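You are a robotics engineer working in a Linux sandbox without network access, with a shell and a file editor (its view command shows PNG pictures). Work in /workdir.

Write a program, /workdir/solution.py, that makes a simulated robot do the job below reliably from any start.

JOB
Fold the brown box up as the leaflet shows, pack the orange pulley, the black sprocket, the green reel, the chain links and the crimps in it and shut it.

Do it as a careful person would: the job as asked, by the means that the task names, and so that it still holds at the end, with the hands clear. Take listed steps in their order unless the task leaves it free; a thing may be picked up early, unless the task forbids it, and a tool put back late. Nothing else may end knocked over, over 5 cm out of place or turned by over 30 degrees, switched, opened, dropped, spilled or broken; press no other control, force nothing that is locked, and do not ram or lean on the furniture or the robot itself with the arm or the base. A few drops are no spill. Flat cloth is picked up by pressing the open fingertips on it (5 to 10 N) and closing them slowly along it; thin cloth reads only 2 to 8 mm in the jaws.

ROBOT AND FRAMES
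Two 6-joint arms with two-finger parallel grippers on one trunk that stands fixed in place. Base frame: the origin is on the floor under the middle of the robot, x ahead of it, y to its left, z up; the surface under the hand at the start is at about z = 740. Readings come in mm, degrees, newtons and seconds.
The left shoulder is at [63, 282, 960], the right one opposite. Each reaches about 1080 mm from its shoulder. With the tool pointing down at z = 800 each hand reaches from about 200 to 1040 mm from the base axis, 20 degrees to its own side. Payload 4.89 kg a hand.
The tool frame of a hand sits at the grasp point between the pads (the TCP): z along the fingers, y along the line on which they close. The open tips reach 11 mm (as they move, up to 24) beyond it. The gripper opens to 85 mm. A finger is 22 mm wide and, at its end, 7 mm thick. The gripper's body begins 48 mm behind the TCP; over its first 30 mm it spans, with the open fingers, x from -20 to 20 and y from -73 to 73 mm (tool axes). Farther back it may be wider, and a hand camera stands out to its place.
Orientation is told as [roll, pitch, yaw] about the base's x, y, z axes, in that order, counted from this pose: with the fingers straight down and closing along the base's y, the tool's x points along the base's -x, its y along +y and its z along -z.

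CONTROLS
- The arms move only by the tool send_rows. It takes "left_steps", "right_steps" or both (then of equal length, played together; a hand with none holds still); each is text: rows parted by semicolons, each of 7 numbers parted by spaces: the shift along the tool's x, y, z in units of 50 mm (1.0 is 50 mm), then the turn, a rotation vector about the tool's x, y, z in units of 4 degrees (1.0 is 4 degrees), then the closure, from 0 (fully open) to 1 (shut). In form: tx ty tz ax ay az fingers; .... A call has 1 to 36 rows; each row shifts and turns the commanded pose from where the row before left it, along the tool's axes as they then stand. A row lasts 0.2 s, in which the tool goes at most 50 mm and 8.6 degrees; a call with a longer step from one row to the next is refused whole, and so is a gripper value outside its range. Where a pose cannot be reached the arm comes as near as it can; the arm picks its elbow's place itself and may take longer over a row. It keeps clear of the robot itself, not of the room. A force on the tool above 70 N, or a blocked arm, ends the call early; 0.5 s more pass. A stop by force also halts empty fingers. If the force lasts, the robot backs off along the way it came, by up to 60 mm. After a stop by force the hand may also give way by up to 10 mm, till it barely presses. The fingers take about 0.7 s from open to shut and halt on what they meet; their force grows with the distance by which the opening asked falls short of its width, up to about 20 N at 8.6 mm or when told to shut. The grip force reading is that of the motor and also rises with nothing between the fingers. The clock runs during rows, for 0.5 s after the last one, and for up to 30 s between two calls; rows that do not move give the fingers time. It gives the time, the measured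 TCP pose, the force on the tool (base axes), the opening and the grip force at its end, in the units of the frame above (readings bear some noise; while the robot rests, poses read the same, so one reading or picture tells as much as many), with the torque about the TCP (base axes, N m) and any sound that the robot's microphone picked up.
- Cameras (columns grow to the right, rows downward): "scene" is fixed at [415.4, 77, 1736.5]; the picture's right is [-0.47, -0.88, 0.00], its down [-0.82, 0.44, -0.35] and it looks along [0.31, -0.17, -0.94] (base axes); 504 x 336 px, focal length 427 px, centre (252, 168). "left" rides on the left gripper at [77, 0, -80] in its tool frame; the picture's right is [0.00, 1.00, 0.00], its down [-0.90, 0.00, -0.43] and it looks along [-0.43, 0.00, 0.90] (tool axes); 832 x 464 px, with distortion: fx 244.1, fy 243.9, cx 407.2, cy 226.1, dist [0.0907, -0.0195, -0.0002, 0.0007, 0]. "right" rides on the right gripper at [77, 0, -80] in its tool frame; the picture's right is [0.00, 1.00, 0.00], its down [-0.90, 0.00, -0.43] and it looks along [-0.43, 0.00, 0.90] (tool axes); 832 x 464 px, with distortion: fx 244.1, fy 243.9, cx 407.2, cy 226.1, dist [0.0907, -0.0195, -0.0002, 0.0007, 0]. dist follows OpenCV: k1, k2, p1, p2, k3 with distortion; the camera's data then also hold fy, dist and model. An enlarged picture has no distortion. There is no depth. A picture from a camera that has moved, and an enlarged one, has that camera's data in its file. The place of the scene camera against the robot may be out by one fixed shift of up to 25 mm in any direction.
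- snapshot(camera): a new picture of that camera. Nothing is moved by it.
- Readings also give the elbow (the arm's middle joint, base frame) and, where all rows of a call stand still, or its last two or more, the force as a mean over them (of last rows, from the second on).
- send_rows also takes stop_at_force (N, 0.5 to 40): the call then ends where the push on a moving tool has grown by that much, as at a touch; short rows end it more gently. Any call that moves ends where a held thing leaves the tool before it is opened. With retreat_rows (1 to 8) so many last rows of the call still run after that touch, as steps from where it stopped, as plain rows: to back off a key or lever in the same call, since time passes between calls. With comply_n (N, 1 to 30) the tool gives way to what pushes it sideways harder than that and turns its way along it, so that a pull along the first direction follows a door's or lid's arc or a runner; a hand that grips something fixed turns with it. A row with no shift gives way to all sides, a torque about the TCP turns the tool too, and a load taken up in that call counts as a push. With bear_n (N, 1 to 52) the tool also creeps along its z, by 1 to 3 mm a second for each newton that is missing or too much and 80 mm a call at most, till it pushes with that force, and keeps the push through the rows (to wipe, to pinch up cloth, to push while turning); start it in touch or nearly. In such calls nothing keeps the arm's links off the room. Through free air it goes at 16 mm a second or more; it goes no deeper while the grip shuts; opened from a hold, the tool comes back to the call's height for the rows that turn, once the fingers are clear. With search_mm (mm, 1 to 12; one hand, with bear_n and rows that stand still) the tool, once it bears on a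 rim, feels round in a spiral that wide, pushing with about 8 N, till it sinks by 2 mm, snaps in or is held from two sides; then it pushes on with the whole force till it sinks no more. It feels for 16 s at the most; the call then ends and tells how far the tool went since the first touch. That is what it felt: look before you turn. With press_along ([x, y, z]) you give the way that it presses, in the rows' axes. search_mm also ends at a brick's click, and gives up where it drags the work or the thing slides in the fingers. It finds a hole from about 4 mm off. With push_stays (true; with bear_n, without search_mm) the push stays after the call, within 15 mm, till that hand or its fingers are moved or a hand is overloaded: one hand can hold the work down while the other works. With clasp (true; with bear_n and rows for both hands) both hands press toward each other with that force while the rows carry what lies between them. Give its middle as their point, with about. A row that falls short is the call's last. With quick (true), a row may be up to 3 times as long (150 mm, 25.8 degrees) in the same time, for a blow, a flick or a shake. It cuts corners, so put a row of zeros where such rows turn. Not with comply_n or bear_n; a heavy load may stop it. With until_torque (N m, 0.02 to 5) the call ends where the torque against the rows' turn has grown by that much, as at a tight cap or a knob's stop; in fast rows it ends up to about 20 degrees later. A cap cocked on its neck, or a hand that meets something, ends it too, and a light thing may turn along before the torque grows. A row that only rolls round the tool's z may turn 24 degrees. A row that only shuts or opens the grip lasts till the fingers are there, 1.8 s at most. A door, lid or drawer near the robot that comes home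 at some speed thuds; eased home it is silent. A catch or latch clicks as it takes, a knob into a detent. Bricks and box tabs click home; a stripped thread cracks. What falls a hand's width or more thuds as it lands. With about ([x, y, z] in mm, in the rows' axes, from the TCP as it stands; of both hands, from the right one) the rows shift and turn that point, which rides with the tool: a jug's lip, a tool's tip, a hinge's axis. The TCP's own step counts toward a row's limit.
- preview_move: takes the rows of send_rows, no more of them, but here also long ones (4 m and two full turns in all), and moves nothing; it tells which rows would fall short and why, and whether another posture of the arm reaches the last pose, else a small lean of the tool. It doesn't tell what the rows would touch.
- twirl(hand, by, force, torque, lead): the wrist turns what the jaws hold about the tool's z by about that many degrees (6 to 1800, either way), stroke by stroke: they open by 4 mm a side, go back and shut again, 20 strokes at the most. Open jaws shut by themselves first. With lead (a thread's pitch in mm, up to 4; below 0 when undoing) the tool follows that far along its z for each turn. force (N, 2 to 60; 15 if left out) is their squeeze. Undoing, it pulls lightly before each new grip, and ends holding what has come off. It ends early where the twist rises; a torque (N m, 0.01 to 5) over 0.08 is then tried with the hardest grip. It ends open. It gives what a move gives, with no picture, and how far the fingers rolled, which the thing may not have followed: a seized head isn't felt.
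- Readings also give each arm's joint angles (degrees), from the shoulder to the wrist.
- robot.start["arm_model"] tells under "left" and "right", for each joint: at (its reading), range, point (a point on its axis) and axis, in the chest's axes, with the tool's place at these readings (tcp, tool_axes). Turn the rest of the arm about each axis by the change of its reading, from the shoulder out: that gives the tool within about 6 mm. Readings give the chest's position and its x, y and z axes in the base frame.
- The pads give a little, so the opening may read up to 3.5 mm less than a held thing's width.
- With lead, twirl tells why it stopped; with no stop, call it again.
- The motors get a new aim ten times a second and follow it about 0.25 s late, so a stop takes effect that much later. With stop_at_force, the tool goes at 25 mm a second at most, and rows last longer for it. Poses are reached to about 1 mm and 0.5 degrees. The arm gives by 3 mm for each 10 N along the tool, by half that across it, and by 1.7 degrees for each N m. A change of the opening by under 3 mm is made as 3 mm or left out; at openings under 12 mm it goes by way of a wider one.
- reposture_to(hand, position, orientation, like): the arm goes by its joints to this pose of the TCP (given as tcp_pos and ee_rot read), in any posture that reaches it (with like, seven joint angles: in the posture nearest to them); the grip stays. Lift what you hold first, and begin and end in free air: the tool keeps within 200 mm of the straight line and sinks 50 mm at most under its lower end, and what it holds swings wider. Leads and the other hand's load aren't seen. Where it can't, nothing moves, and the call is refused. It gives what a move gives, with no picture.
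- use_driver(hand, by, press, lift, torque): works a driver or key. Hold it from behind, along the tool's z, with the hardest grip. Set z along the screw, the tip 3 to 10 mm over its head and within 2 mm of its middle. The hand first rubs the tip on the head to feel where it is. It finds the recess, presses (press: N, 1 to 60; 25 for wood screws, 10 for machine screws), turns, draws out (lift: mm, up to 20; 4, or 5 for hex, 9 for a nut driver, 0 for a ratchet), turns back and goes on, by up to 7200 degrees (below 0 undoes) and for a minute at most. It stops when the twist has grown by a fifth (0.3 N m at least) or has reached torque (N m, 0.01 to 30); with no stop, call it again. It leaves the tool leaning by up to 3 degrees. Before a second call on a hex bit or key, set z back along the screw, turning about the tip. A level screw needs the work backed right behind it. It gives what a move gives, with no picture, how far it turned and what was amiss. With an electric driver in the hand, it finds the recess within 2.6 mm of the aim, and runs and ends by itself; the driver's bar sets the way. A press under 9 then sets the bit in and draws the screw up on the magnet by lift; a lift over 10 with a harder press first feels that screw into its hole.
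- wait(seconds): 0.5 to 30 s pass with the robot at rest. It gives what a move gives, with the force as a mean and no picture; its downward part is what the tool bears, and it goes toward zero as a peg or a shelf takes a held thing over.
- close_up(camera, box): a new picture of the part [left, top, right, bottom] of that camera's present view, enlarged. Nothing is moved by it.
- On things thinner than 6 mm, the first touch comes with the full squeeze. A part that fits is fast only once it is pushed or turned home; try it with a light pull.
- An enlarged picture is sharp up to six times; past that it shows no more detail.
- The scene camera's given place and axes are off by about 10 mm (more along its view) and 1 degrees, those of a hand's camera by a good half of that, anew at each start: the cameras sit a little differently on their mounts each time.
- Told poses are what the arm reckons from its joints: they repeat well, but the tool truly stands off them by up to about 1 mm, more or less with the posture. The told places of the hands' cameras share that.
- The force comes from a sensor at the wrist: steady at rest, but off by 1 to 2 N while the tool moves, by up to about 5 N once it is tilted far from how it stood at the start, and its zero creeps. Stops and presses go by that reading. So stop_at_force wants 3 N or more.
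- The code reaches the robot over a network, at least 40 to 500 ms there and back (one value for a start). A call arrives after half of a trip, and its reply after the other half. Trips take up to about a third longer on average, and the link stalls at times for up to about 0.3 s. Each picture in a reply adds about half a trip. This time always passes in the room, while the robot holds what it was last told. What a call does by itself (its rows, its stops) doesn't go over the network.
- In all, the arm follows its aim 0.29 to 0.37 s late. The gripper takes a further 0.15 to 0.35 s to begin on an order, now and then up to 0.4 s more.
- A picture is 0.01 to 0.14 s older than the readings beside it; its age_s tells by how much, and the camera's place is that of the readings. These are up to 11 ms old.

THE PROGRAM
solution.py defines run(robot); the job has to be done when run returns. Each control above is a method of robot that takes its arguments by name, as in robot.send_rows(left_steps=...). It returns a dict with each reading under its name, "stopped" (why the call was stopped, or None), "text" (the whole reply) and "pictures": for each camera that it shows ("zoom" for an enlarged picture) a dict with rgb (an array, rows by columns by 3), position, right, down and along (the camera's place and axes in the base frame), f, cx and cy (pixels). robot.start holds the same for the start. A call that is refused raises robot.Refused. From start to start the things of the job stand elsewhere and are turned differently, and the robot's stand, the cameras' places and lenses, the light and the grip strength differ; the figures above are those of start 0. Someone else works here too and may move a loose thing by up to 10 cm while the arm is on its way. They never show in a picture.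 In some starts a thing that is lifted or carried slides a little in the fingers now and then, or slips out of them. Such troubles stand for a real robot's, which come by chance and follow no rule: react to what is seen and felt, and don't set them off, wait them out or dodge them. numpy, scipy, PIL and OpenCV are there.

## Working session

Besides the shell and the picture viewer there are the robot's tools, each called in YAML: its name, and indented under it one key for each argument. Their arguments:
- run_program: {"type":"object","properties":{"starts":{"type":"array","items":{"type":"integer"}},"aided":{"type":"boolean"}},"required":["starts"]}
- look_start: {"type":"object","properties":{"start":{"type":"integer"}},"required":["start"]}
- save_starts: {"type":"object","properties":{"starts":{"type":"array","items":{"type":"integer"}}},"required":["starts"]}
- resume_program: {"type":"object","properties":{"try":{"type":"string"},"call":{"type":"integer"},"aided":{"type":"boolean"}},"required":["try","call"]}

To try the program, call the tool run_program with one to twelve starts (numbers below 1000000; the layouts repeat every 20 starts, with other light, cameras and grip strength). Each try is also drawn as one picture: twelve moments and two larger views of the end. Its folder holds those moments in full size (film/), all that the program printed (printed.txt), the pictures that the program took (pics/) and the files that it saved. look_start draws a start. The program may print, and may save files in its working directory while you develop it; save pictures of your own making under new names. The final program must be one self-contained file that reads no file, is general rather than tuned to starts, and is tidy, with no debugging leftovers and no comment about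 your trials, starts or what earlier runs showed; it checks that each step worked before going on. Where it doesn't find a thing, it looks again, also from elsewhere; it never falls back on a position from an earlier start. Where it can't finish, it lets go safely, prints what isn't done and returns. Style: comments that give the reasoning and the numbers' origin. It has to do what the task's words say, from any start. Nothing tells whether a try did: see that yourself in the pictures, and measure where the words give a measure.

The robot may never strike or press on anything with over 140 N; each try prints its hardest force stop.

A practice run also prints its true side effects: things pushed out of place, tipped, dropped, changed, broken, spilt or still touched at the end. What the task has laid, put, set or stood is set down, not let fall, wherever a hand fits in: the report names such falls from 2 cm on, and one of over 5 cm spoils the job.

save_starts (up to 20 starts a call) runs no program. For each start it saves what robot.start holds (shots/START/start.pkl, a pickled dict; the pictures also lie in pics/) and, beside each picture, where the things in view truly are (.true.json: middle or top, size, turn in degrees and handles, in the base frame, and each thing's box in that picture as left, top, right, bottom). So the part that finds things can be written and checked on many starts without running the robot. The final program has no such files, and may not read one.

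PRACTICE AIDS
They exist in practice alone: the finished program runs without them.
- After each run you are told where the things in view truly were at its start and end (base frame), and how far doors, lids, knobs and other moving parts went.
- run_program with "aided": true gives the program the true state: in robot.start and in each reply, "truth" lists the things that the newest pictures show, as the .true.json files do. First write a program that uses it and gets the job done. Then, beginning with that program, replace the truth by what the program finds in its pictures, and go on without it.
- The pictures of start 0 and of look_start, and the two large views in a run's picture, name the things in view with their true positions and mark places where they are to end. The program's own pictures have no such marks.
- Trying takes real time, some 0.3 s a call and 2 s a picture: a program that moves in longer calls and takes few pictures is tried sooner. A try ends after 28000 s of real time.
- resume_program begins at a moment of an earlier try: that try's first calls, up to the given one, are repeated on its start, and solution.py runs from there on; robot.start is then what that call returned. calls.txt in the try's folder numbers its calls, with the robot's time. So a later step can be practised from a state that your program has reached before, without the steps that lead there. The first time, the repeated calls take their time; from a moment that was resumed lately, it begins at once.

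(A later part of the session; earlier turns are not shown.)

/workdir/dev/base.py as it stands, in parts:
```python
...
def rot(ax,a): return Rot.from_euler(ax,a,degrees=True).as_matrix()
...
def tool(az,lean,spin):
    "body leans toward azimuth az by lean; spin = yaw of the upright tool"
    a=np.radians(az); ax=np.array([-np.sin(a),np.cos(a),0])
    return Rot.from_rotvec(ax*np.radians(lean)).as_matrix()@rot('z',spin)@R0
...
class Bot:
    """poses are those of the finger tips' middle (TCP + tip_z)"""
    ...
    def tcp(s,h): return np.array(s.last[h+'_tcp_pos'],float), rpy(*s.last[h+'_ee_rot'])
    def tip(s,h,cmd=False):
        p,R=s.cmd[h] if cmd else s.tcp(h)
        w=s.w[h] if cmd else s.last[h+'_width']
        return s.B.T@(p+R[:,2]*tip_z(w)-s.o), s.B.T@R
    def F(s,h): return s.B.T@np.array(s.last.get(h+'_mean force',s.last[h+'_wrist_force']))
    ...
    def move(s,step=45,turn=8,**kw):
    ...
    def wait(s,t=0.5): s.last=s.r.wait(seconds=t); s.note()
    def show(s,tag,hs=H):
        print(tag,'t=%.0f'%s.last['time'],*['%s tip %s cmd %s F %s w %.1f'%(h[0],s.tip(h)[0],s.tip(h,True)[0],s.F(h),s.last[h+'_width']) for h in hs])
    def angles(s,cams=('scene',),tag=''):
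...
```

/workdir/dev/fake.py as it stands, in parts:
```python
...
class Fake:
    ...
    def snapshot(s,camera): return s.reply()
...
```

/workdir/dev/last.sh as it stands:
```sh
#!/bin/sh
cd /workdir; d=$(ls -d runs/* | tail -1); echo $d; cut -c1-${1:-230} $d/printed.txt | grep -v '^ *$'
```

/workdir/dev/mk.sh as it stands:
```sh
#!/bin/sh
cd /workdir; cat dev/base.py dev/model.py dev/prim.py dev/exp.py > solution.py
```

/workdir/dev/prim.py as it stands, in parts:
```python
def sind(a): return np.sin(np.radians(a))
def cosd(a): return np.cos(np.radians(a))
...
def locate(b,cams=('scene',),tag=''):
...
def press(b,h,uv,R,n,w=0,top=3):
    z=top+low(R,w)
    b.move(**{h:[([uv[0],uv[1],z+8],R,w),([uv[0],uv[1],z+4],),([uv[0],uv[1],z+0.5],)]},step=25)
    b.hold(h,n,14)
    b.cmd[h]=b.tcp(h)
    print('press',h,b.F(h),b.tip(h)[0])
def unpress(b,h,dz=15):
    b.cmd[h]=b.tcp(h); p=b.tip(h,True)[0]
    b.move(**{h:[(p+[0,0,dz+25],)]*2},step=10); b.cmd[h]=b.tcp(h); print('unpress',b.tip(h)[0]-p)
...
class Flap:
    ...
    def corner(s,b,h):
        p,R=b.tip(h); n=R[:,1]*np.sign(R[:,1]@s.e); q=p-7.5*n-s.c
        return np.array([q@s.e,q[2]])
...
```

```bash
cd /workdir; cat > dev/exp.py <<'E'
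def chain(t1,t2,t3,r):
    p=np.array([0,-81.5,1.5])
    for a,l in ((t1,48.8),(t1+t2,152.7),(t1+t2+t3,r)): p=p+l*np.array([0,-cosd(a),sind(a)])
    return p
def run(robot):
    b=Bot(robot); locate(b,('scene','right','left')); h='right'
    def pose(t1,t2,t3,w,r=14): return (chain(t1,t2,t3,r),tool(90,t1+t2+t3-90,0),w)
    b.move(right=[([0,-310,60],tool(0,0,0),0),([0,-280,60],None,30),([0,-280,15],)],step=20)
    b.move(right=[pose(0,0,90,0)]*3); b.show('pinch')
    for a0,a1 in ((0,20),(20,40),(40,60)):
        b.move(right=[pose(a*5/6,a/6,90-min(12,a),0) for a in np.arange(a0+2,a1+0.1,2)],step=10); b.show('lift'); b.angles(('scene',h))
    b.wait(3)
    b.move(right=[pose(a*5/6,a/6,78,0) for a in np.arange(58,29,-4)],step=20); b.show('lower'); b.angles(('scene',h))
    b.move(right=[pose(25,5,90,30)]*2+[pose(25,5,90,30,70)],step=20); b.angles(('scene',h))
    f=Flap((0,-81.5),270,203,0)
    b.move(right=[f.pose(215,160),f.pose(215,70)],step=25)
    for s,z in ((170,85),(150,110),(125,130),(100,150),(70,160),(40,165),(10,170),(-10,170),(-30,168),(-45,165)):
        b.move(right=f.pose(s,z),step=6); print(f.corner(b,h),b.F(h),b.F('left')); b.angles(('scene',h))
    print(' '*1500)
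E
dev/mk.sh
```

```text
(no output)
```

resume_program:
  try: "026_start2"
  call: 262
  aided: true

```text
start 2: the program ran to its end; ended at 510 s after 52 calls; force stops 0; side effects: spares box is still touched; picture: runs/028_start2/film.png
truly, at the start (base frame, mm): brown box middle [828.0, -193.0, 741.0], turned -176.0 degrees; orange pulley middle [765.0, 170.0, 758.0], turned -90.0 degrees; brown box inside top [828.0, -194.0, 743.0], turned -176.0 degrees; black sprocket middle [805.0, 90.0, 758.0], turned -90.0 degrees; green reel middle [850.0, 170.0, 759.0], turned -90.0 degrees; chain links middle [895.0, 90.0, 759.0], turned -90.0 degrees; crimps middle [940.0, 170.0, 759.0], turned -90.0 degrees; brown box right back ear middle [723.0, -306.0, 741.0], turned to 0.0 degrees (shut 90.0, open 0.0); brown box right side middle [715.0, -201.0, 741.0], turned to 0.0 degrees (shut 90.0, open 0.0); brown box right lid wing middle [742.0, -409.0, 741.0], turned to 0.0 degrees (shut 90.0, open 0.0); brown box right front ear middle [707.0, -94.0, 741.0], turned to -0.0 degrees (shut 90.0, open 0.0); brown box back wall middle [836.0, -298.0, 741.0], turned to -0.0 degrees (shut 90.0, open 0.0); brown box lid middle [844.0, -398.0, 741.0], turned to 0.0 degrees (shut 90.0, open 0.0); brown box front wall middle [820.0, -87.0, 741.0], turned to -0.0 degrees (shut 90.0, open 0.0); brown box wall top middle [817.0, -60.0, 741.0], turned to -0.0 degrees (shut 90.0, open 0.0); brown box inner wall middle [815.0, -33.0, 741.0], turned to 0.0 degrees (shut 90.0, open 0.0)
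truly, at the end (base frame, mm): brown box middle [738.0, -70.0, 741.0], turned -180.0 degrees; brown box inside top [738.0, -72.0, 743.0], turned -180.0 degrees; green reel middle [850.0, 170.0, 759.0], turned -90.0 degrees; chain links middle [895.0, 90.0, 759.0], turned -90.0 degrees; crimps middle [940.0, 170.0, 759.0], turned -90.0 degrees; brown box inner wall middle [737.0, 5.0, 767.0], turned to 97.9 degrees (shut 90.0, open 0.0); brown box front wall middle [737.0, 12.0, 766.0], turned to 89.5 degrees (shut 90.0, open 0.0); brown box wall top middle [737.0, 8.0, 790.0], turned to 81.1 degrees (shut 90.0, open 0.0); brown box right front ear middle [677.0, 8.0, 766.0], turned to 89.6 degrees (shut 90.0, open 0.0); brown box left side middle [827.0, -69.0, 766.0], turned to 88.8 degrees (shut 90.0, open 0.0); brown box right side middle [648.0, -71.0, 766.0], turned to 88.8 degrees (shut 90.0, open 0.0); brown box left back ear middle [801.0, -145.0, 766.0], turned to 95.4 degrees (shut 90.0, open 0.0); brown box right back ear middle [676.0, -147.0, 766.0], turned to 93.4 degrees (shut 90.0, open 0.0); brown box back wall middle [739.0, -174.0, 750.0], turned to 21.3 degrees (shut 90.0, open 0.0); brown box lid middle [740.0, -268.0, 787.0], turned to -0.0 degrees (shut 90.0, open 0.0); brown box right lid wing middle [652.0, -265.0, 805.0], turned to 81.7 degrees (shut 90.0, open 0.0)
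truly, parts that move: brown box right back ear turns from 90 (shut) to 0 (open) degrees: 0 at the start, 0 to 93.5 on the way, 93.4 at the end; brown box right side turns from 90 (shut) to 0 (open) degrees: 0 at the start, 0 to 88.8 on the way, 88.8 at the end; brown box right lid wing turns from 90 (shut) to 0 (open) degrees: 0 at the start, 0 to 81.7 on the way, 81.7 at the end; brown box right front ear turns from 90 (shut) to 0 (open) degrees: -0 at the start, -0 to 89.6 on the way, 89.6 at the end; brown box back wall turns from 90 (shut) to 0 (open) degrees: -0 at the start, -0 to 50.9 on the way, 21.3 at the end; brown box lid turns from 90 (shut) to 0 (open) degrees: 0 at the start, -0.2 to 10.9 on the way, -0 at the end; brown box front wall turns from 90 (shut) to 0 (open) degrees: -0 at the start, -0 to 89.5 on the way, 89.5 at the end; brown box wall top turns from 90 (shut) to 0 (open) degrees: -0 at the start, -0 to 81.2 on the way, 81.1 at the end
 w 0.0 r tip [  -0.3 -177.6  181.2] cmd [  -0.  -178.8  180.5] F [ 0.4 -0.  -2.2] w 2.7
    back wall=50 lid=10 lid flap=78 box=(737, -70, 741, 0, 0)
lower t=474 l tip [1.9 4.8 7.1] cmd [1.1 5.2 6.9] F [-9.2  1.2 47. ] w 0.0 r tip [   0.1 -253.3  113.1] cmd [  -0.  -253.6  111.8] F [-1.9 -2.4  1.2] w 3.1
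    back wall=28 lid=2 lid flap=79
    back wall=21 lid=0 lid flap=84 R back ear=93
[169.7  86.6] [-0.9 -2.7  0. ] [-9.1  1.  47.2]
    L front ear=90 lid flap=122
[150.  111.4] [-1.1 -0.6 -1.5] [-8.5  0.7 46.8]
    lid flap=104 R front ear=90
[124.3 130.8] [-0.4 -1.2 -0.1] [-8.8  0.9 46.9]
    
[ 99.4 151.4] [-1.1 -1.  -0.6] [-8.1  0.4 46.7]
    
[ 69.1 161.2] [-0.8 -1.  -0.6] [-7.9  0.3 46.8]
    box=(738, -70, 741, 0, 0)
[ 39.1 165.9] [-0.3 -1.3 -0.7] [-7.7  0.4 46.5]
    
[  9.4 170.5] [-0.7 -1.2  0. ] [-7.2  0.  46.6]
    
[-10.7 170.4] [-0.9 -1.6 -0.5] [-7.3  0.1 46.5]
    
[-31.1 168.8] [-0.6 -2.1 -0.5] [-7.   0.  46.5]
    
[-45.8 165.7] [-1.1 -1.7  0. ] [-6.9  0.  46.4]
```

```bash
cd /workdir; dev/last.sh 300
```

```text
runs/028_start2
    front wall=90 inner wall=98 L back ear=95 L lid wing=84 L side=89 lid flap=103 R back ear=94 R lid wing=82 R side=89 wall top=81 box=(736, -70, 741, 0, 0)
pinch t=456 l tip [1.4 5.1 6.9] cmd [1.1 5.2 6.9] F [-11.9   2.4  47.9] w 0.0 r tip [   0.1 -282.9   15.9] cmd [   0.  -283.    15.5] F [ 0.2 -1.  -0.5] w 2.7
lift t=459 l tip [1.5 5.  6.9] cmd [1.1 5.2 6.9] F [-11.7   2.   47.9] w 0.0 r tip [  -0.3 -269.3   81. ] cmd [  -0.  -269.8   81.6] F [ 2.2 -0.9 -1.2] w 2.7
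    back wall=12 lid=9 lid flap=77
lift t=463 l tip [1.6 5.  6.9] cmd [1.1 5.2 6.9] F [-11.3   1.4  47.6] w 0.0 r tip [  -0.  -232.   139.2] cmd [  -0.  -232.7  138.8] F [-0.8  1.8 -3. ] w 2.7
    back wall=30 lid=11
lift t=467 l tip [1.7 4.9 7. ] cmd [1.1 5.2 6.9] F [-10.8   1.6  47.7] w 0.0 r tip [  -0.3 -177.6  181.2] cmd [  -0.  -178.8  180.5] F [ 0.4 -0.  -2.2] w 2.7
    back wall=50 lid=10 lid flap=78 box=(737, -70, 741, 0, 0)
lower t=474 l tip [1.9 4.8 7.1] cmd [1.1 5.2 6.9] F [-9.2  1.2 47. ] w 0.0 r tip [   0.1 -253.3  113.1] cmd [  -0.  -253.6  111.8] F [-1.9 -2.4  1.2] w 3.1
    back wall=28 lid=2 lid flap=79
    back wall=21 lid=0 lid flap=84 R back ear=93
[169.7  86.6] [-0.9 -2.7  0. ] [-9.1  1.  47.2]
    L front ear=90 lid flap=122
[150.  111.4] [-1.1 -0.6 -1.5] [-8.5  0.7 46.8]
    lid flap=104 R front ear=90
[124.3 130.8] [-0.4 -1.2 -0.1] [-8.8  0.9 46.9]
[ 99.4 151.4] [-1.1 -1.  -0.6] [-8.1  0.4 46.7]
[ 69.1 161.2] [-0.8 -1.  -0.6] [-7.9  0.3 46.8]
    box=(738, -70, 741, 0, 0)
[ 39.1 165.9] [-0.3 -1.3 -0.7] [-7.7  0.4 46.5]
[  9.4 170.5] [-0.7 -1.2  0. ] [-7.2  0.  46.6]
[-10.7 170.4] [-0.9 -1.6 -0.5] [-7.3  0.1 46.5]
[-31.1 168.8] [-0.6 -2.1 -0.5] [-7.   0.  46.5]
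[-45.8 165.7] [-1.1 -1.7  0. ] [-6.9  0.  46.4]
```

```bash
cd /workdir; grep -n . runs/028_start2/calls.txt | sed -n 263,290p | cut -d: -f2 | cut -c1-60 | tr '\n' ';'; cat > dev/exp.py <<'E'
def chain(t1,t2,t3=0,r=0):
    p=np.array([0,-81.5,1.5])
    for a,l in ((t1,48.8),(t1+t2,152.7),(t1+t2+t3,r)): p=p+l*np.array([0,-cosd(a),sind(a)])
    return p
RP=tool(270,30,0)
def push(t1,t2,gap=0):
    a=max(60,t1+t2); e=np.array([0,-cosd(a),sind(a)]); n=np.array([0,-sind(a),-cosd(a)])
    c=chain(t1,t2)-27*e+n*(1.5+gap)
    off=max(7.5*abs(RP[:,1]@n),13*abs(RP[:,1]@n)+6*(RP[:,2]@n))
    return (c+n*off,RP,0)
def run(robot):
    b=Bot(robot); locate(b,('scene','right','left')); h='right'
    p=push(21,0,20)
    b.move(right=[(p[0]+[0,-25,90],RP,0),(p[0]+[0,-15,0],),p],step=25)
    for t in ((21,0),(35,10),(50,18),(65,22),(75,24),(85,24)):
        b.move(right=push(*t),step=8); print(t,b.F(h),b.F('left')); b.angles(('scene',h))
    b.wait(4)
    b.move(right=[push(*t) for t in ((65,15),(50,5),(35,0))],step=15); b.angles(('scene',h))
    unpress(b,'left',60); locate(b,('scene','right','left'))
    RL=tool(90,45,0)
    b.move(left=[([0,60,110],),([0,90,90],RL)])
    press(b,'left',(0,74),RL,25,top=52); locate(b,('scene','right','left'))
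    for t in ((50,10),(65,18),(80,24),(88,30),(90,40),(90,50),(90,60)):
        b.move(right=push(*t),step=8); print(t,b.F(h),b.F('left')); b.angles(('scene',h))
    print(' '*1500)
E
dev/mk.sh
```

```text
263 450.8 s snapshot;264 451.4 s snapshot;265 451.8 s snapshot;266 454.7 s send_rows;267 456.2 s send_rows;268 459.2 s send_rows;269 459.5 s snapshot;270 460.0 s snapshot;271 463.1 s send_rows;272 463.4 s snapshot;273 463.8 s snapshot;274 467.1 s send_rows;275 467.4 s snapshot;276 467.9 s snapshot;277 471.8 s wait;278 474.3 s send_rows;279 474.6 s snapshot;280 475.1 s snapshot;281 477.4 s send_rows;282 477.7 s snapshot;283 478.1 s snapshot;284 480.8 s send_rows;285 483.4 s send_rows;286 483.6 s snapshot;287 484.0 s snapshot;288 486.4 s send_rows;289 486.7 s snapshot;290 487.1 s snapshot;
```

resume_program:
  try: "028_start2"
  call: 283
  aided: true

```text
start 2: the program ran to its end; ended at 549 s after 57 calls; force stops 0; side effects: spares box roll is still touched; spares box lid is still touched; picture: runs/029_start2/film.png
truly, at the start (base frame, mm): brown box middle [828.0, -193.0, 741.0], turned -176.0 degrees; orange pulley middle [765.0, 170.0, 758.0], turned -90.0 degrees; brown box inside top [828.0, -194.0, 743.0], turned -176.0 degrees; black sprocket middle [805.0, 90.0, 758.0], turned -90.0 degrees; green reel middle [850.0, 170.0, 759.0], turned -90.0 degrees; chain links middle [895.0, 90.0, 759.0], turned -90.0 degrees; crimps middle [940.0, 170.0, 759.0], turned -90.0 degrees; brown box right back ear middle [723.0, -306.0, 741.0], turned to 0.0 degrees (shut 90.0, open 0.0); brown box right side middle [715.0, -201.0, 741.0], turned to 0.0 degrees (shut 90.0, open 0.0); brown box right lid wing middle [742.0,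 -409.0, 741.0], turned to 0.0 degrees (shut 90.0, open 0.0); brown box right front ear middle [707.0, -94.0, 741.0], turned to -0.0 degrees (shut 90.0, open 0.0); brown box back wall middle [836.0, -298.0, 741.0], turned to -0.0 degrees (shut 90.0, open 0.0); brown box lid middle [844.0, -398.0, 741.0], turned to 0.0 degrees (shut 90.0, open 0.0); brown box front wall middle [820.0, -87.0, 741.0], turned to -0.0 degrees (shut 90.0, open 0.0); brown box wall top middle [817.0, -60.0, 741.0], turned to -0.0 degrees (shut 90.0, open 0.0); brown box inner wall middle [815.0, -33.0, 741.0], turned to 0.0 degrees (shut 90.0, open 0.0)
truly, at the end (base frame, mm): brown box middle [738.0, -69.0, 742.0], turned -180.0 degrees; orange pulley middle [765.0, 170.0, 758.0], turned -90.0 degrees; brown box inside top [738.0, -71.0, 743.0], turned -180.0 degrees; black sprocket middle [805.0, 90.0, 758.0], turned -90.0 degrees; green reel middle [850.0, 170.0, 759.0], turned -90.0 degrees; chain links middle [895.0, 90.0, 759.0], turned -90.0 degrees; crimps middle [940.0, 170.0, 759.0], turned -90.0 degrees; brown box wall top middle [737.0, 9.0, 790.0], turned to 81.1 degrees (shut 90.0, open 0.0); brown box front wall middle [737.0, 12.0, 766.0], turned to 89.9 degrees (shut 90.0, open 0.0); brown box inner wall middle [737.0, 5.0, 767.0], turned to 97.9 degrees (shut 90.0, open 0.0); brown box lid flap middle [737.0, -7.0, 851.0], turned to 84.5 degrees (shut 90.0, open 0.0); brown box lid middle [738.0, -84.0, 828.0], turned to 58.9 degrees (shut 90.0, open 0.0); brown box right front ear middle [677.0, 8.0, 766.0], turned to 90.2 degrees (shut 90.0, open 0.0); brown box left lid wing middle [823.0, -72.0, 814.0], turned to 86.6 degrees (shut 90.0, open 0.0); brown box right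 lid wing middle [652.0, -73.0, 814.0], turned to 86.6 degrees (shut 90.0, open 0.0); brown box left side middle [827.0, -69.0, 766.0], turned to 88.8 degrees (shut 90.0, open 0.0)
truly, parts that move: brown box right back ear turns from 90 (shut) to 0 (open) degrees: 0 at the start, 0 to 93.5 on the way, 93.4 at the end; brown box right side turns from 90 (shut) to 0 (open) degrees: 0 at the start, 0 to 88.8 on the way, 88.8 at the end; brown box right lid wing turns from 90 (shut) to 0 (open) degrees: 0 at the start, 0 to 86.6 on the way, 86.6 at the end; brown box right front ear turns from 90 (shut) to 0 (open) degrees: -0 at the start, -0 to 90.8 on the way, 90.2 at the end; brown box back wall turns from 90 (shut) to 0 (open) degrees: -0 at the start, -0 to 90.7 on the way, 54.8 at the end; brown box lid turns from 90 (shut) to 0 (open) degrees: 0 at the start, -0.2 to 58.9 on the way, 58.9 at the end; brown box front wall turns from 90 (shut) to 0 (open) degrees: -0 at the start, -0 to 90.4 on the way, 89.9 at the end; brown box wall top turns from 90 (shut) to 0 (open) degrees: -0 at the start, -0 to 81.2 on the way, 81.1 at the end
1.6 -3.6 -1.9] [-8.2  0.6 46.8]
    back wall=56 lid=9
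(65, 22) [ 1.2 -3.5 -1.6] [-7.7  0.6 46.7]
    back wall=74 box=(738, -70, 741, 0, 0)
(75, 24) [ 1.4 -3.7 -1.5] [-7.6  0.5 46.7]
    back wall=86
(85, 24) [ 1.6 -4.2 -0.5] [-7.3  0.2 46.6]
    back wall=91 lid=15
    back wall=43 lid=3
unpress [-1.9 -0.4 61.2]
    box=(737, -70, 741, 1, 0)
press left [-5.1 -1.3 21.1] [ 0.3 74.  52.5]
    box=(737, -70, 741, 0, 0)
(50, 10) [ 0.7 -2.8 -1.5] [-5.4 -1.4 23.9]
    back wall=55 lid=4 box=(737, -70, 742, 0, 0)
(65, 18) [ 1.4 -2.7 -1.1] [-5.1 -1.7 23.8]
    lid=6
(80, 24) [ 1.1 -2.9 -0.1] [-4.9 -2.1 23.8]
    lid=9
(88, 30) [ 0.8 -3.9 -0.1] [-4.8 -0.8 23.8]
    lid=25 R front ear=91 box=(737, -70, 743, 0, 1)
(90, 40) [ 1.5 -3.9  0.3] [-3.4 -1.3 23.4]
    lid=38 box=(738, -70, 742, 0, 0)
(90, 50) [ 1.5 -3.8  0. ] [-2.8 -1.9 25.1]
    L lid wing=86 lid=48 R front ear=90 R lid wing=85 box=(738, -69, 742, 0, 0)
(90, 60) [ 0.8 -3.1 -0.7] [-2.6 -2.2 25.1]
    L lid wing=87 lid=59 R lid wing=87
```

```bash
cd /workdir; dev/last.sh 300
```

```text
runs/029_start2
    back wall=21 front wall=90 inner wall=98 L back ear=95 L lid wing=84 L side=89 lid flap=84 R back ear=93 R lid wing=82 R side=89 wall top=81 box=(737, -70, 741, 0, 0)
(21, 0) [ 0.6 -2.8 -1.2] [-8.7  0.7 46.9]
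    L front ear=90 R front ear=90
(35, 10) [ 0.5 -3.8 -1.6] [-8.4  0.7 46.8]
    back wall=39 lid=5
(50, 18) [ 1.6 -3.6 -1.9] [-8.2  0.6 46.8]
    back wall=56 lid=9
(65, 22) [ 1.2 -3.5 -1.6] [-7.7  0.6 46.7]
    back wall=74 box=(738, -70, 741, 0, 0)
(75, 24) [ 1.4 -3.7 -1.5] [-7.6  0.5 46.7]
    back wall=86
(85, 24) [ 1.6 -4.2 -0.5] [-7.3  0.2 46.6]
    back wall=91 lid=15
    back wall=43 lid=3
unpress [-1.9 -0.4 61.2]
    box=(737, -70, 741, 1, 0)
press left [-5.1 -1.3 21.1] [ 0.3 74.  52.5]
    box=(737, -70, 741, 0, 0)
(50, 10) [ 0.7 -2.8 -1.5] [-5.4 -1.4 23.9]
    back wall=55 lid=4 box=(737, -70, 742, 0, 0)
(65, 18) [ 1.4 -2.7 -1.1] [-5.1 -1.7 23.8]
    lid=6
(80, 24) [ 1.1 -2.9 -0.1] [-4.9 -2.1 23.8]
    lid=9
(88, 30) [ 0.8 -3.9 -0.1] [-4.8 -0.8 23.8]
    lid=25 R front ear=91 box=(737, -70, 743, 0, 1)
(90, 40) [ 1.5 -3.9  0.3] [-3.4 -1.3 23.4]
    lid=38 box=(738, -70, 742, 0, 0)
(90, 50) [ 1.5 -3.8  0. ] [-2.8 -1.9 25.1]
    L lid wing=86 lid=48 R front ear=90 R lid wing=85 box=(738, -69, 742, 0, 0)
(90, 60) [ 0.8 -3.1 -0.7] [-2.6 -2.2 25.1]
    L lid wing=87 lid=59 R lid wing=87
```

```bash
cd /workdir; tail -1 runs/029_start2/calls.txt; python3 - <<'E'
s=open('dev/exp.py').read()
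i=s.index('def run')
open('dev/prim.py','a').write(s[:i])
E
cat > dev/exp.py <<'E'
def run(robot):
    b=Bot(robot); locate(b,('scene','right','left')); h='right'
    p=b.tip('left')[0]
    b.move(left=[(p+[0,25,25],)]*2,step=10); b.cmd['left']=b.tcp('left'); b.show('off'); b.angles(('scene','left'))
    b.move(left=([0,76,62],),step=10); b.show('in')
    for t in ((90,66),(90,72),(90,76),(90,80)):
        b.move(right=push(*t),step=4); print(t,b.F(h),b.F('left')); b.angles(('scene','left'))
    b.move(left=([0,110,85],),step=10); b.angles(('scene','left'))
    for t in ((90,84),(90,87),(90,90),(90,92)):
        b.move(right=push(*t),step=4); print(t,b.F(h),b.F('left')); b.angles(('scene','left'))
    for t in ((90,88),(90,84),(90,78)):
        b.move(right=push(*t),step=4); print(t,b.F(h),b.F('left')); b.angles(('scene','left'))
    print(' '*1500)
E
dev/mk.sh
```

```text
340 548.6 s snapshot
```

resume_program:
  try: "029_start2"
  call: 340
  aided: true

```text
start 2: the program ran to its end; ended at 584 s after 43 calls; force stops 0; side effects: spares box flap is still touched; picture: runs/030_start2/film.png
truly, at the start (base frame, mm): brown box middle [828.0, -193.0, 741.0], turned -176.0 degrees; orange pulley middle [765.0, 170.0, 758.0], turned -90.0 degrees; brown box inside top [828.0, -194.0, 743.0], turned -176.0 degrees; black sprocket middle [805.0, 90.0, 758.0], turned -90.0 degrees; green reel middle [850.0, 170.0, 759.0], turned -90.0 degrees; chain links middle [895.0, 90.0, 759.0], turned -90.0 degrees; crimps middle [940.0, 170.0, 759.0], turned -90.0 degrees; brown box right back ear middle [723.0, -306.0, 741.0], turned to 0.0 degrees (shut 90.0, open 0.0); brown box right side middle [715.0, -201.0, 741.0], turned to 0.0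 degrees (shut 90.0, open 0.0); brown box right lid wing middle [742.0, -409.0, 741.0], turned to 0.0 degrees (shut 90.0, open 0.0); brown box right front ear middle [707.0, -94.0, 741.0], turned to -0.0 degrees (shut 90.0, open 0.0); brown box back wall middle [836.0, -298.0, 741.0], turned to -0.0 degrees (shut 90.0, open 0.0); brown box lid middle [844.0, -398.0, 741.0], turned to 0.0 degrees (shut 90.0, open 0.0); brown box front wall middle [820.0, -87.0, 741.0], turned to -0.0 degrees (shut 90.0, open 0.0); brown box wall top middle [817.0, -60.0, 741.0], turned to -0.0 degrees (shut 90.0, open 0.0); brown box inner wall middle [815.0, -33.0, 741.0], turned to 0.0 degrees (shut 90.0, open 0.0)
truly, at the end (base frame, mm): brown box middle [738.0, -59.0, 742.0], turned -180.0 degrees; orange pulley middle [765.0, 170.0, 758.0], turned -90.0 degrees; black sprocket middle [805.0, 90.0, 758.0], turned -90.0 degrees; green reel middle [850.0, 170.0, 759.0], turned -90.0 degrees; chain links middle [895.0, 90.0, 759.0], turned -90.0 degrees; crimps middle [940.0, 170.0, 759.0], turned -90.0 degrees; brown box lid flap middle [738.0, 27.0, 818.0], turned to 0.4 degrees (shut 90.0, open 0.0); brown box lid middle [738.0, -68.0, 802.0], turned to 83.8 degrees (shut 90.0, open 0.0); brown box wall top middle [738.0, 20.0, 790.0], turned to 81.2 degrees (shut 90.0, open 0.0); brown box front wall middle [738.0, 23.0, 766.0], turned to 89.5 degrees (shut 90.0, open 0.0); brown box right lid wing middle [653.0, -62.0, 785.0], turned to 87.4 degrees (shut 90.0, open 0.0); brown box right side middle [649.0, -59.0, 766.0], turned to 89.1 degrees (shut 90.0, open 0.0); brown box back wall middle [738.0, -142.0, 766.0], turned to 86.6 degrees (shut 90.0, open 0.0); brown box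 right back ear middle [676.0, -137.0, 766.0], turned to 89.6 degrees (shut 90.0, open 0.0); goods board middle [850.0, 130.0, 745.0], turned -90.0 degrees; box leaflet middle [1075.0, -184.0, 885.0], turned -89.0 degrees
truly, parts that move: brown box right back ear turns from 90 (shut) to 0 (open) degrees: 0 at the start, 0 to 93.7 on the way, 89.6 at the end; brown box right side turns from 90 (shut) to 0 (open) degrees: 0 at the start, 0 to 89.1 on the way, 89.1 at the end; brown box right lid wing turns from 90 (shut) to 0 (open) degrees: 0 at the start, 0 to 87.6 on the way, 87.4 at the end; brown box right front ear turns from 90 (shut) to 0 (open) degrees: -0 at the start, -0 to 90.2 on the way, 89.6 at the end; brown box back wall turns from 90 (shut) to 0 (open) degrees: -0 at the start, -0 to 90.7 on the way, 86.6 at the end; brown box lid turns from 90 (shut) to 0 (open) degrees: 0 at the start, -0.2 to 88.8 on the way, 83.8 at the end; brown box front wall turns from 90 (shut) to 0 (open) degrees: -0 at the start, -0 to 90.4 on the way, 89.5 at the end; brown box wall top turns from 90 (shut) to 0 (open) degrees: -0 at the start, -0 to 81.2 on the way, 81.2 at the end
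lid wing=87 lid=59 lid flap=85 R lid wing=87 box=(738, -51, 741, 0, 0)
(90, 72) [ -5.2 -12.8  21.9] [  2.5   8.  -11.3]
    lid=61 lid flap=82
(90, 76) [-10.2 -18.7  35.8] [ 4.2 10.9 -9.6]
    back wall=90 front wall=89 lid=63 lid flap=80
(90, 80) [-11.7 -29.3  46.5] [  6.2  17.2 -10.8]
    back wall=84 lid=70 lid flap=71 box=(739, -49, 741, 1, 0)
    back wall=90 front wall=90 lid=78 lid flap=-25 box=(738, -58, 741, 0, 0)
(90, 84) [ 2.7 -2.8  2.3] [-0.8 -2.5  1.2]
    lid=82 lid flap=-41 R back ear=90 box=(738, -59, 741, 0, 0)
(90, 87) [ 0.8 -2.4  3.2] [-1.1 -2.5  0.6]
    lid=85 lid flap=-45
(90, 90) [ 0.9 -1.8  1.1] [-0.5 -2.8  1.9]
    lid=88 lid flap=-9 R lid wing=88
(90, 92) [-1.  -2.2  6.7] [-0.4 -2.9  1.6]
    lid=89 lid flap=-11
(90, 88) [ 0.9 -2.1 -1.1] [-0.4 -2.9  1.8]
    lid=87 lid flap=-9
(90, 84) [ 1.3 -2.  -0.5] [-0.5 -2.8  1.6]
    back wall=88 lid=85
(90, 78) [ 1.5 -1.8 -0.9] [-0.3 -3.1  2.2]
    back wall=87 lid=84 lid flap=0 R lid wing=87 box=(738, -59, 742, 0, 0)
```

```bash
cd /workdir; dev/last.sh 300
```

```text
runs/030_start2
    back wall=91 front wall=90 inner wall=98 L lid wing=87 L side=89 lid=59 lid flap=84 R front ear=90 R lid wing=87 R side=89 wall top=81 box=(738, -69, 742, 0, 0)
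off t=552 l tip [-1.  98.9 67. ] cmd [-1.  98.9 67. ] F [-0.8 -2.1  1.4] w 0.0 r tip [  0.6  27.  113.7] cmd [  0.3  26.9 114.2] F [ 1.  -2.8 -0.6] w 0.0
    L lid wing=86 lid=55 R lid wing=86 box=(738, -52, 742, 0, 0)
in t=554 l tip [ 0.1 75.9 61.8] cmd [ 0. 76. 62.] F [-0.  -2.4  1.7] w 0.0 r tip [  0.6  26.9 113.8] cmd [  0.3  26.9 114.2] F [ 0.8 -2.1 -0.4] w 0.0
(90, 66) [ 0.6 -5.   6.6] [ 0.2  0.9 -2.4]
    L lid wing=87 lid=59 lid flap=85 R lid wing=87 box=(738, -51, 741, 0, 0)
(90, 72) [ -5.2 -12.8  21.9] [  2.5   8.  -11.3]
    lid=61 lid flap=82
(90, 76) [-10.2 -18.7  35.8] [ 4.2 10.9 -9.6]
    back wall=90 front wall=89 lid=63 lid flap=80
(90, 80) [-11.7 -29.3  46.5] [  6.2  17.2 -10.8]
    back wall=84 lid=70 lid flap=71 box=(739, -49, 741, 1, 0)
    back wall=90 front wall=90 lid=78 lid flap=-25 box=(738, -58, 741, 0, 0)
(90, 84) [ 2.7 -2.8  2.3] [-0.8 -2.5  1.2]
    lid=82 lid flap=-41 R back ear=90 box=(738, -59, 741, 0, 0)
(90, 87) [ 0.8 -2.4  3.2] [-1.1 -2.5  0.6]
    lid=85 lid flap=-45
(90, 90) [ 0.9 -1.8  1.1] [-0.5 -2.8  1.9]
    lid=88 lid flap=-9 R lid wing=88
(90, 92) [-1.  -2.2  6.7] [-0.4 -2.9  1.6]
    lid=89 lid flap=-11
(90, 88) [ 0.9 -2.1 -1.1] [-0.4 -2.9  1.8]
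    lid=87 lid flap=-9
(90, 84) [ 1.3 -2.  -0.5] [-0.5 -2.8  1.6]
    back wall=88 lid=85
(90, 78) [ 1.5 -1.8 -0.9] [-0.3 -3.1  2.2]
    back wall=87 lid=84 lid flap=0 R lid wing=87 box=(738, -59, 742, 0, 0)
```

```bash
cd /workdir; tail -1 runs/030_start2/calls.txt; cat > dev/exp.py <<'E'
def run(robot):
    b=Bot(robot); locate(b,('scene','right','left')); h='right'
    b.move(right=([0,0,160],)); b.angles(('scene','left','right'))
    for k in range(3): b.wait(30); b.angles(('scene','left','right'))
    b.move(right=[([0,-10,70],),push(90,91)+()][:1]); b.move(right=([0,-10,56],),step=3); b.show('p'); b.angles(('scene','left','right'))
    for z in (54,52,50): b.move(right=([0,-10,z],),step=3); b.show('p'); b.angles(('scene','left','right'))
    b.wait(10)
    b.move(right=([0,0,160],),step=10); b.angles(('scene','left','right'))
    b.wait(30); b.angles(('scene','left','right'))
    print(' '*1500)
E
dev/mk.sh
```

```text
383 583.8 s snapshot
```

resume_program:
  try: "030_start2"
  call: 383
  aided: true

```text
start 2: the program ran to its end; ended at 744 s after 45 calls; force stops 0; side effects: spares box flap is still touched; picture: runs/031_start2/film.png
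truly, at the start (base frame, mm): brown box middle [828.0, -193.0, 741.0], turned -176.0 degrees; orange pulley middle [765.0, 170.0, 758.0], turned -90.0 degrees; brown box inside top [828.0, -194.0, 743.0], turned -176.0 degrees; black sprocket middle [805.0, 90.0, 758.0], turned -90.0 degrees; green reel middle [850.0, 170.0, 759.0], turned -90.0 degrees; chain links middle [895.0, 90.0, 759.0], turned -90.0 degrees; crimps middle [940.0, 170.0, 759.0], turned -90.0 degrees; brown box right back ear middle [723.0, -306.0, 741.0], turned to 0.0 degrees (shut 90.0, open 0.0); brown box right side middle [715.0, -201.0, 741.0], turned to 0.0 degrees (shut 90.0, open 0.0); brown box right lid wing middle [742.0, -409.0, 741.0], turned to 0.0 degrees (shut 90.0, open 0.0); brown box right front ear middle [707.0, -94.0, 741.0], turned to -0.0 degrees (shut 90.0, open 0.0); brown box back wall middle [836.0, -298.0, 741.0], turned to -0.0 degrees (shut 90.0, open 0.0); brown box lid middle [844.0, -398.0, 741.0], turned to 0.0 degrees (shut 90.0, open 0.0); brown box front wall middle [820.0, -87.0, 741.0], turned to -0.0 degrees (shut 90.0, open 0.0); brown box wall top middle [817.0, -60.0, 741.0], turned to -0.0 degrees (shut 90.0, open 0.0); brown box inner wall middle [815.0, -33.0, 741.0], turned to 0.0 degrees (shut 90.0, open 0.0)
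truly, at the end (base frame, mm): brown box middle [738.0, -59.0, 742.0], turned -180.0 degrees; orange pulley middle [765.0, 170.0, 758.0], turned -90.0 degrees; black sprocket middle [805.0, 90.0, 758.0], turned -90.0 degrees; green reel middle [850.0, 170.0, 759.0], turned -90.0 degrees; chain links middle [895.0, 90.0, 759.0], turned -90.0 degrees; crimps middle [940.0, 170.0, 759.0], turned -90.0 degrees; brown box lid flap middle [738.0, 27.0, 818.0], turned to 0.6 degrees (shut 90.0, open 0.0); brown box wall top middle [738.0, 19.0, 790.0], turned to 81.1 degrees (shut 90.0, open 0.0); brown box front wall middle [738.0, 23.0, 766.0], turned to 89.5 degrees (shut 90.0, open 0.0); brown box lid middle [738.0, -68.0, 802.0], turned to 83.8 degrees (shut 90.0, open 0.0); brown box right lid wing middle [653.0, -62.0, 785.0], turned to 87.4 degrees (shut 90.0, open 0.0); brown box left lid wing middle [823.0, -62.0, 785.0], turned to 87.4 degrees (shut 90.0, open 0.0); brown box right side middle [649.0, -59.0, 766.0], turned to 89.1 degrees (shut 90.0, open 0.0); goods board middle [850.0, 130.0, 745.0], turned -90.0 degrees; brown box left side middle [828.0, -59.0, 766.0], turned to 89.1 degrees (shut 90.0, open 0.0); brown box back wall middle [738.0, -142.0, 766.0], turned to 86.5 degrees (shut 90.0, open 0.0)
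truly, parts that move: brown box right back ear turns from 90 (shut) to 0 (open) degrees: 0 at the start, 0 to 89.6 on the way, 89.4 at the end; brown box right side turns from 90 (shut) to 0 (open) degrees: 0 at the start, 0 to 89.1 on the way, 89.1 at the end; brown box right lid wing turns from 90 (shut) to 0 (open) degrees: 0 at the start, 0 to 87.6 on the way, 87.4 at the end; brown box right front ear turns from 90 (shut) to 0 (open) degrees: -0 at the start, -0 to 90.2 on the way, 89.6 at the end; brown box back wall turns from 90 (shut) to 0 (open) degrees: -0 at the start, -0 to 90.6 on the way, 86.5 at the end; brown box lid turns from 90 (shut) to 0 (open) degrees: 0 at the start, 0 to 91.7 on the way, 83.8 at the end; brown box front wall turns from 90 (shut) to 0 (open) degrees: -0 at the start, -0 to 89.9 on the way, 89.5 at the end; brown box wall top turns from 90 (shut) to 0 (open) degrees: -0 at the start, -0 to 81.2 on the way, 81.1 at the end
ide=89 wall top=81 box=(738, -59, 742, 0, 0)
    back wall=86 L lid wing=87 L side=89 lid flap=2
    lid=83 lid flap=3
    
    
p t=688 l tip [-0.3 99.4 85.2] cmd [-0.3 99.4 85.2] F [ 0.  -2.4  1.3] w 0.0 r tip [ 0.2 -9.8 55.8] cmd [  0. -10.  56.] F [ 0.9 -1.6  1.1] w 0.0
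    back wall=87 L lid wing=88 lid=90 lid flap=4 R back ear=89 R front ear=90 R lid wing=88 box=(738, -59, 741, 0, 0)
p t=690 l tip [-0.3 99.4 85.2] cmd [-0.3 99.4 85.2] F [-0.1 -2.4  1.3] w 0.0 r tip [ 0.3 -9.7 54.4] cmd [  0. -10.  54.] F [ 0.8 -1.   2.3] w 0.0
    lid=91
p t=692 l tip [-0.4 99.4 85.3] cmd [-0.3 99.4 85.2] F [-0.2 -2.3  1.4] w 0.0 r tip [ 0.3 -9.7 54. ] cmd [  0. -10.  52.] F [ 0.  -1.4  4.5] w 0.0
    lid flap=2
p t=695 l tip [-0.5 99.4 85.3] cmd [-0.3 99.4 85.2] F [ 0.1 -2.4  1.4] w 0.0 r tip [ 0.3 -9.7 53.2] cmd [  0. -10.  50.] F [-0.9 -1.4  7.8] w 0.0
    inner wall=98 lid=92 lid flap=-8
    lid=84 lid flap=-1 R lid wing=87 box=(738, -59, 742, 0, 0)
    back wall=86 L lid wing=87 lid flap=1
```

```bash
cd /workdir; dev/last.sh 300
```

```text
runs/031_start2
    back wall=87 front wall=90 lid=84 R back ear=90 R lid wing=87 R side=89 wall top=81 box=(738, -59, 742, 0, 0)
    back wall=86 L lid wing=87 L side=89 lid flap=2
    lid=83 lid flap=3
p t=688 l tip [-0.3 99.4 85.2] cmd [-0.3 99.4 85.2] F [ 0.  -2.4  1.3] w 0.0 r tip [ 0.2 -9.8 55.8] cmd [  0. -10.  56.] F [ 0.9 -1.6  1.1] w 0.0
    back wall=87 L lid wing=88 lid=90 lid flap=4 R back ear=89 R front ear=90 R lid wing=88 box=(738, -59, 741, 0, 0)
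p t=690 l tip [-0.3 99.4 85.2] cmd [-0.3 99.4 85.2] F [-0.1 -2.4  1.3] w 0.0 r tip [ 0.3 -9.7 54.4] cmd [  0. -10.  54.] F [ 0.8 -1.   2.3] w 0.0
    lid=91
p t=692 l tip [-0.4 99.4 85.3] cmd [-0.3 99.4 85.2] F [-0.2 -2.3  1.4] w 0.0 r tip [ 0.3 -9.7 54. ] cmd [  0. -10.  52.] F [ 0.  -1.4  4.5] w 0.0
    lid flap=2
p t=695 l tip [-0.5 99.4 85.3] cmd [-0.3 99.4 85.2] F [ 0.1 -2.4  1.4] w 0.0 r tip [ 0.3 -9.7 53.2] cmd [  0. -10.  50.] F [-0.9 -1.4  7.8] w 0.0
    inner wall=98 lid=92 lid flap=-8
    lid=84 lid flap=-1 R lid wing=87 box=(738, -59, 742, 0, 0)
    back wall=86 L lid wing=87 lid flap=1
```

```bash
cd /workdir; cat > dev/exp.py <<'E'
def run(robot):
    b=Bot(robot); locate(b,('scene','right','left')); h='right'
    H1=np.array([0,-81.5,1.5])
    def pose(a,w,back=0):
        Q=rot('x',-a); R=Q@tool(270,30,90)
        return (H1+Q@(np.array([-85,-215,15])-H1)-R[:,2]*back,R,w)
    b.move(right=[([0,-320,70],tool(0,0,0),0),([-40,-300,100],),pose(0,30,70),pose(0,30)],step=25)
    b.move(right=[pose(0,0)]*3); b.show('pinch')
    b.move(right=[pose(a,0) for a in range(3,61,3)],step=10); b.show('lift'); b.angles(('scene',h))
    b.wait(3)
    b.move(right=[pose(a,0) for a in range(57,29,-3)],step=20); b.show('lower'); b.angles(('scene',h))
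    b.move(right=[pose(30,30)]*2+[pose(30,30,70)],step=20); b.angles(('scene',h))
    p=push(25,0,20)
    b.move(right=[([-40,-290,190],tool(0,0,45),0),(p[0]+[0,-25,90],RP,0),(p[0]+[0,-15,0],),p],step=25)
    b.move(right=[push(*t) for t in ((25,0),(35,5),(50,10),(65,15),(75,20),(85,24))],step=8); b.angles(('scene',h))
    b.wait(4)
    b.move(right=[push(*t) for t in ((65,15),(50,5),(35,0))],step=15); b.angles(('scene',h))
    unpress(b,'left',60); locate(b,('scene','right','left'))
    RL=tool(90,35,0)
    b.move(left=[([0,60,110],),([0,90,90],RL)])
    press(b,'left',(0,83),RL,20,top=48); locate(b,('scene','right','left'))
    b.move(right=[push(*t) for t in ((50,5),(65,10),(80,15),(88,28),(90,40),(90,50),(90,60))],step=8); b.show('60'); locate(b,('scene','left'))
    for t in ((90,68),(90,74),(90,80),(90,86),(90,90),(90,92),(90,94)):
        b.move(right=push(*t),step=4); print(t,b.F(h),b.F('left')); b.angles(('scene','left'))
    for t in ((90,88),(90,80),(90,70)):
        b.move(right=push(*t),step=4); print(t,b.F(h),b.F('left')); b.angles(('scene','left'))
    print(' '*1500)
E
dev/mk.sh; python3 - <<'E'
s=open('/workdir/dev/fake.py').read()
E
```

```text
(no output)
```

resume_program:
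  try: "026_start2"
  call: 262
  aided: true

```text
start 2: the program ran to its end; ended at 557 s after 68 calls; force stops 0; side effects: none; picture: runs/032_start2/film.png
truly, at the start (base frame, mm): brown box middle [828.0, -193.0, 741.0], turned -176.0 degrees; orange pulley middle [765.0, 170.0, 758.0], turned -90.0 degrees; brown box inside top [828.0, -194.0, 743.0], turned -176.0 degrees; black sprocket middle [805.0, 90.0, 758.0], turned -90.0 degrees; green reel middle [850.0, 170.0, 759.0], turned -90.0 degrees; chain links middle [895.0, 90.0, 759.0], turned -90.0 degrees; crimps middle [940.0, 170.0, 759.0], turned -90.0 degrees; brown box right back ear middle [723.0, -306.0, 741.0], turned to 0.0 degrees (shut 90.0, open 0.0); brown box right side middle [715.0, -201.0, 741.0], turned to 0.0 degrees (shut 90.0, open 0.0); brown box right lid wing middle [742.0, -409.0, 741.0], turned to 0.0 degrees (shut 90.0, open 0.0); brown box right front ear middle [707.0, -94.0, 741.0], turned to -0.0 degrees (shut 90.0, open 0.0); brown box back wall middle [836.0, -298.0, 741.0], turned to -0.0 degrees (shut 90.0, open 0.0); brown box lid middle [844.0, -398.0, 741.0], turned to 0.0 degrees (shut 90.0, open 0.0); brown box front wall middle [820.0, -87.0, 741.0], turned to -0.0 degrees (shut 90.0, open 0.0); brown box wall top middle [817.0, -60.0, 741.0], turned to -0.0 degrees (shut 90.0, open 0.0); brown box inner wall middle [815.0, -33.0, 741.0], turned to 0.0 degrees (shut 90.0, open 0.0)
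truly, at the end (base frame, mm): brown box middle [736.0, -75.0, 742.0], turned -179.0 degrees; brown box inside top [736.0, -77.0, 743.0], turned -179.0 degrees; black sprocket middle [805.0, 90.0, 758.0], turned -90.0 degrees; green reel middle [850.0, 170.0, 759.0], turned -90.0 degrees; chain links middle [895.0, 90.0, 759.0], turned -90.0 degrees; crimps middle [940.0, 170.0, 759.0], turned -90.0 degrees; brown box front wall middle [735.0, 7.0, 766.0], turned to 89.5 degrees (shut 90.0, open 0.0); brown box inner wall middle [735.0, 0.0, 767.0], turned to 98.0 degrees (shut 90.0, open 0.0); brown box lid flap middle [735.0, -8.0, 765.0], turned to 103.0 degrees (shut 90.0, open 0.0); brown box wall top middle [735.0, 3.0, 790.0], turned to 81.0 degrees (shut 90.0, open 0.0); brown box right front ear middle [675.0, 3.0, 766.0], turned to 89.6 degrees (shut 90.0, open 0.0); brown box lid middle [736.0, -80.0, 787.0], turned to 91.4 degrees (shut 90.0, open 0.0); brown box right lid wing middle [651.0, -78.0, 768.0], turned to 87.8 degrees (shut 90.0, open 0.0); brown box right side middle [647.0, -76.0, 766.0], turned to 89.5 degrees (shut 90.0, open 0.0); brown box left side middle [825.0, -74.0, 766.0], turned to 89.5 degrees (shut 90.0, open 0.0); brown box back wall middle [737.0, -156.0, 766.0], turned to 90.6 degrees (shut 90.0, open 0.0)
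truly, parts that move: brown box right back ear turns from 90 (shut) to 0 (open) degrees: 0 at the start, 0 to 94 on the way, 93.8 at the end; brown box right side turns from 90 (shut) to 0 (open) degrees: 0 at the start, 0 to 89.5 on the way, 89.5 at the end; brown box right lid wing turns from 90 (shut) to 0 (open) degrees: 0 at the start, 0 to 89.4 on the way, 87.8 at the end; brown box right front ear turns from 90 (shut) to 0 (open) degrees: -0 at the start, -0 to 89.6 on the way, 89.6 at the end; brown box back wall turns from 90 (shut) to 0 (open) degrees: -0 at the start, -0 to 90.7 on the way, 90.6 at the end; brown box lid turns from 90 (shut) to 0 (open) degrees: 0 at the start, -1.7 to 91.4 on the way, 91.4 at the end; brown box front wall turns from 90 (shut) to 0 (open) degrees: -0 at the start, -0 to 89.5 on the way, 89.5 at the end; brown box wall top turns from 90 (shut) to 0 (open) degrees: -0 at the start, -0 to 81.2 on the way, 81 at the end
.5  5.4] [ 0.4 82.8 12.7]
    back wall=42 box=(737, -75, 741, 0, 0)
60 t=530 l tip [ 0.3 88.5  1.7] cmd [ 0.4 88.6 12.7] F [-1.5 -1.5  9.1] w 0.0 r tip [ -0.8  27.1 115.8] cmd [  0.   26.6 114.4] F [ 1.3 -3.4  0.5] w 0.0
    back wall=91 L lid wing=87 lid=58 R lid wing=87 box=(736, -76, 749, 0, 5)
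(90, 68) [ 0.9 -3.4 -0.7] [-1.6 -1.5  9. ]
    lid=66 box=(736, -76, 745, 0, 3)
(90, 74) [ 0.1 -3.   0.2] [-1.4 -1.4  9.1]
    lid=72 R back ear=94 box=(736, -75, 741, 1, 0)
(90, 80) [ 0.9 -3.  -0.1] [-1.5 -1.6  9.2]
    lid=78 box=(736, -75, 742, 1, 0)
(90, 86) [ 0.7 -2.2  0.9] [-1.6 -1.5  9. ]
    lid=84 box=(736, -75, 741, 1, 0)
(90, 90) [ 1.3 -2.6  1.7] [-1.6 -1.6  9.1]
    lid=87 R lid wing=88
(90, 92) [ 1.5 -1.3  1.7] [-1.5 -1.4  9.3]
    lid=90
(90, 94) [ 1.3 -1.7  1.7] [-1.4 -1.4  8.9]
    L side=90 lid=91 R side=90
(90, 88) [ 1.5 -2.  -2. ] [-1.4 -1.5  9.3]
    box=(736, -75, 742, 1, 0)
(90, 80) [ 1.1 -2.1 -0.4] [-1.5 -1.5  9.1]
    
(90, 70) [ 0.9 -2.  -0.6] [-1.4 -1.7  8.7]
```

```bash
cd /workdir; dev/last.sh 300
```

```text
runs/032_start2
    front wall=90 inner wall=98 L back ear=95 L lid wing=84 L side=89 lid flap=103 R back ear=94 R lid wing=82 R side=89 wall top=81 box=(736, -70, 741, 0, 0)
pinch t=460 l tip [1.5 5.  6.9] cmd [1.1 5.2 6.9] F [-11.6   2.1  47.9] w 0.0 r tip [ -84.1 -214.2   15.3] cmd [ -85. -215.   15.] F [ 4.4  0.2 -1.4] w 2.7
lift t=465 l tip [1.6 4.9 7. ] cmd [1.1 5.2 6.9] F [-11.6   1.3  48. ] w 0.0 r tip [ -84.8 -137.4  122. ] cmd [ -85.  -136.6  123.9] F [ 3.1  0.3 -6.3] w 2.7
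    back wall=58 lid=2 R lid wing=89
lower t=472 l tip [1.7 4.8 7. ] cmd [1.1 5.2 6.9] F [-11.    1.8  47.9] w 0.0 r tip [ -84.7 -189.    80.9] cmd [ -85.  -190.4   79.9] F [ 3.6  2.1 -3.3] w 2.7
    back wall=32 lid=-2 R front ear=90 box=(737, -70, 741, 0, 0)
    back wall=23 R back ear=93 R lid wing=82
    back wall=91 lid=16
    back wall=43 lid=4 box=(738, -70, 741, 0, 0)
unpress [-1.4 -0.5 61.6]
    box=(737, -70, 741, 0, 0)
press left [-1.  -1.5  5.4] [ 0.4 82.8 12.7]
    back wall=42 box=(737, -75, 741, 0, 0)
60 t=530 l tip [ 0.3 88.5  1.7] cmd [ 0.4 88.6 12.7] F [-1.5 -1.5  9.1] w 0.0 r tip [ -0.8  27.1 115.8] cmd [  0.   26.6 114.4] F [ 1.3 -3.4  0.5] w 0.0
    back wall=91 L lid wing=87 lid=58 R lid wing=87 box=(736, -76, 749, 0, 5)
(90, 68) [ 0.9 -3.4 -0.7] [-1.6 -1.5  9. ]
    lid=66 box=(736, -76, 745, 0, 3)
(90, 74) [ 0.1 -3.   0.2] [-1.4 -1.4  9.1]
    lid=72 R back ear=94 box=(736, -75, 741, 1, 0)
(90, 80) [ 0.9 -3.  -0.1] [-1.5 -1.6  9.2]
    lid=78 box=(736, -75, 742, 1, 0)
(90, 86) [ 0.7 -2.2  0.9] [-1.6 -1.5  9. ]
    lid=84 box=(736, -75, 741, 1, 0)
(90, 90) [ 1.3 -2.6  1.7] [-1.6 -1.6  9.1]
    lid=87 R lid wing=88
(90, 92) [ 1.5 -1.3  1.7] [-1.5 -1.4  9.3]
    lid=90
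(90, 94) [ 1.3 -1.7  1.7] [-1.4 -1.4  8.9]
    L side=90 lid=91 R side=90
(90, 88) [ 1.5 -2.  -2. ] [-1.4 -1.5  9.3]
    box=(736, -75, 742, 1, 0)
(90, 80) [ 1.1 -2.1 -0.4] [-1.5 -1.5  9.1]
(90, 70) [ 0.9 -2.  -0.6] [-1.4 -1.7  8.7]
```

```bash
cd /workdir; tail -1 runs/032_start2/calls.txt; cat > dev/exp.py <<'E'
def run(robot):
    b=Bot(robot); locate(b,('scene','right','left')); h='right'
    b.move(left=[([0,120,60],),([0,200,200],tool(0,0,0))],right=([0,-20,200],tool(0,0,0)))
    for k in range(3): b.wait(30); b.angles(('scene','right','left'))
    print([t for t in robot.snapshot(camera='right')['truth'] if t['name'] in('brown box lid','brown box')])
    print(' '*1500)
E
dev/mk.sh
```

```text
330 556.3 s snapshot
```

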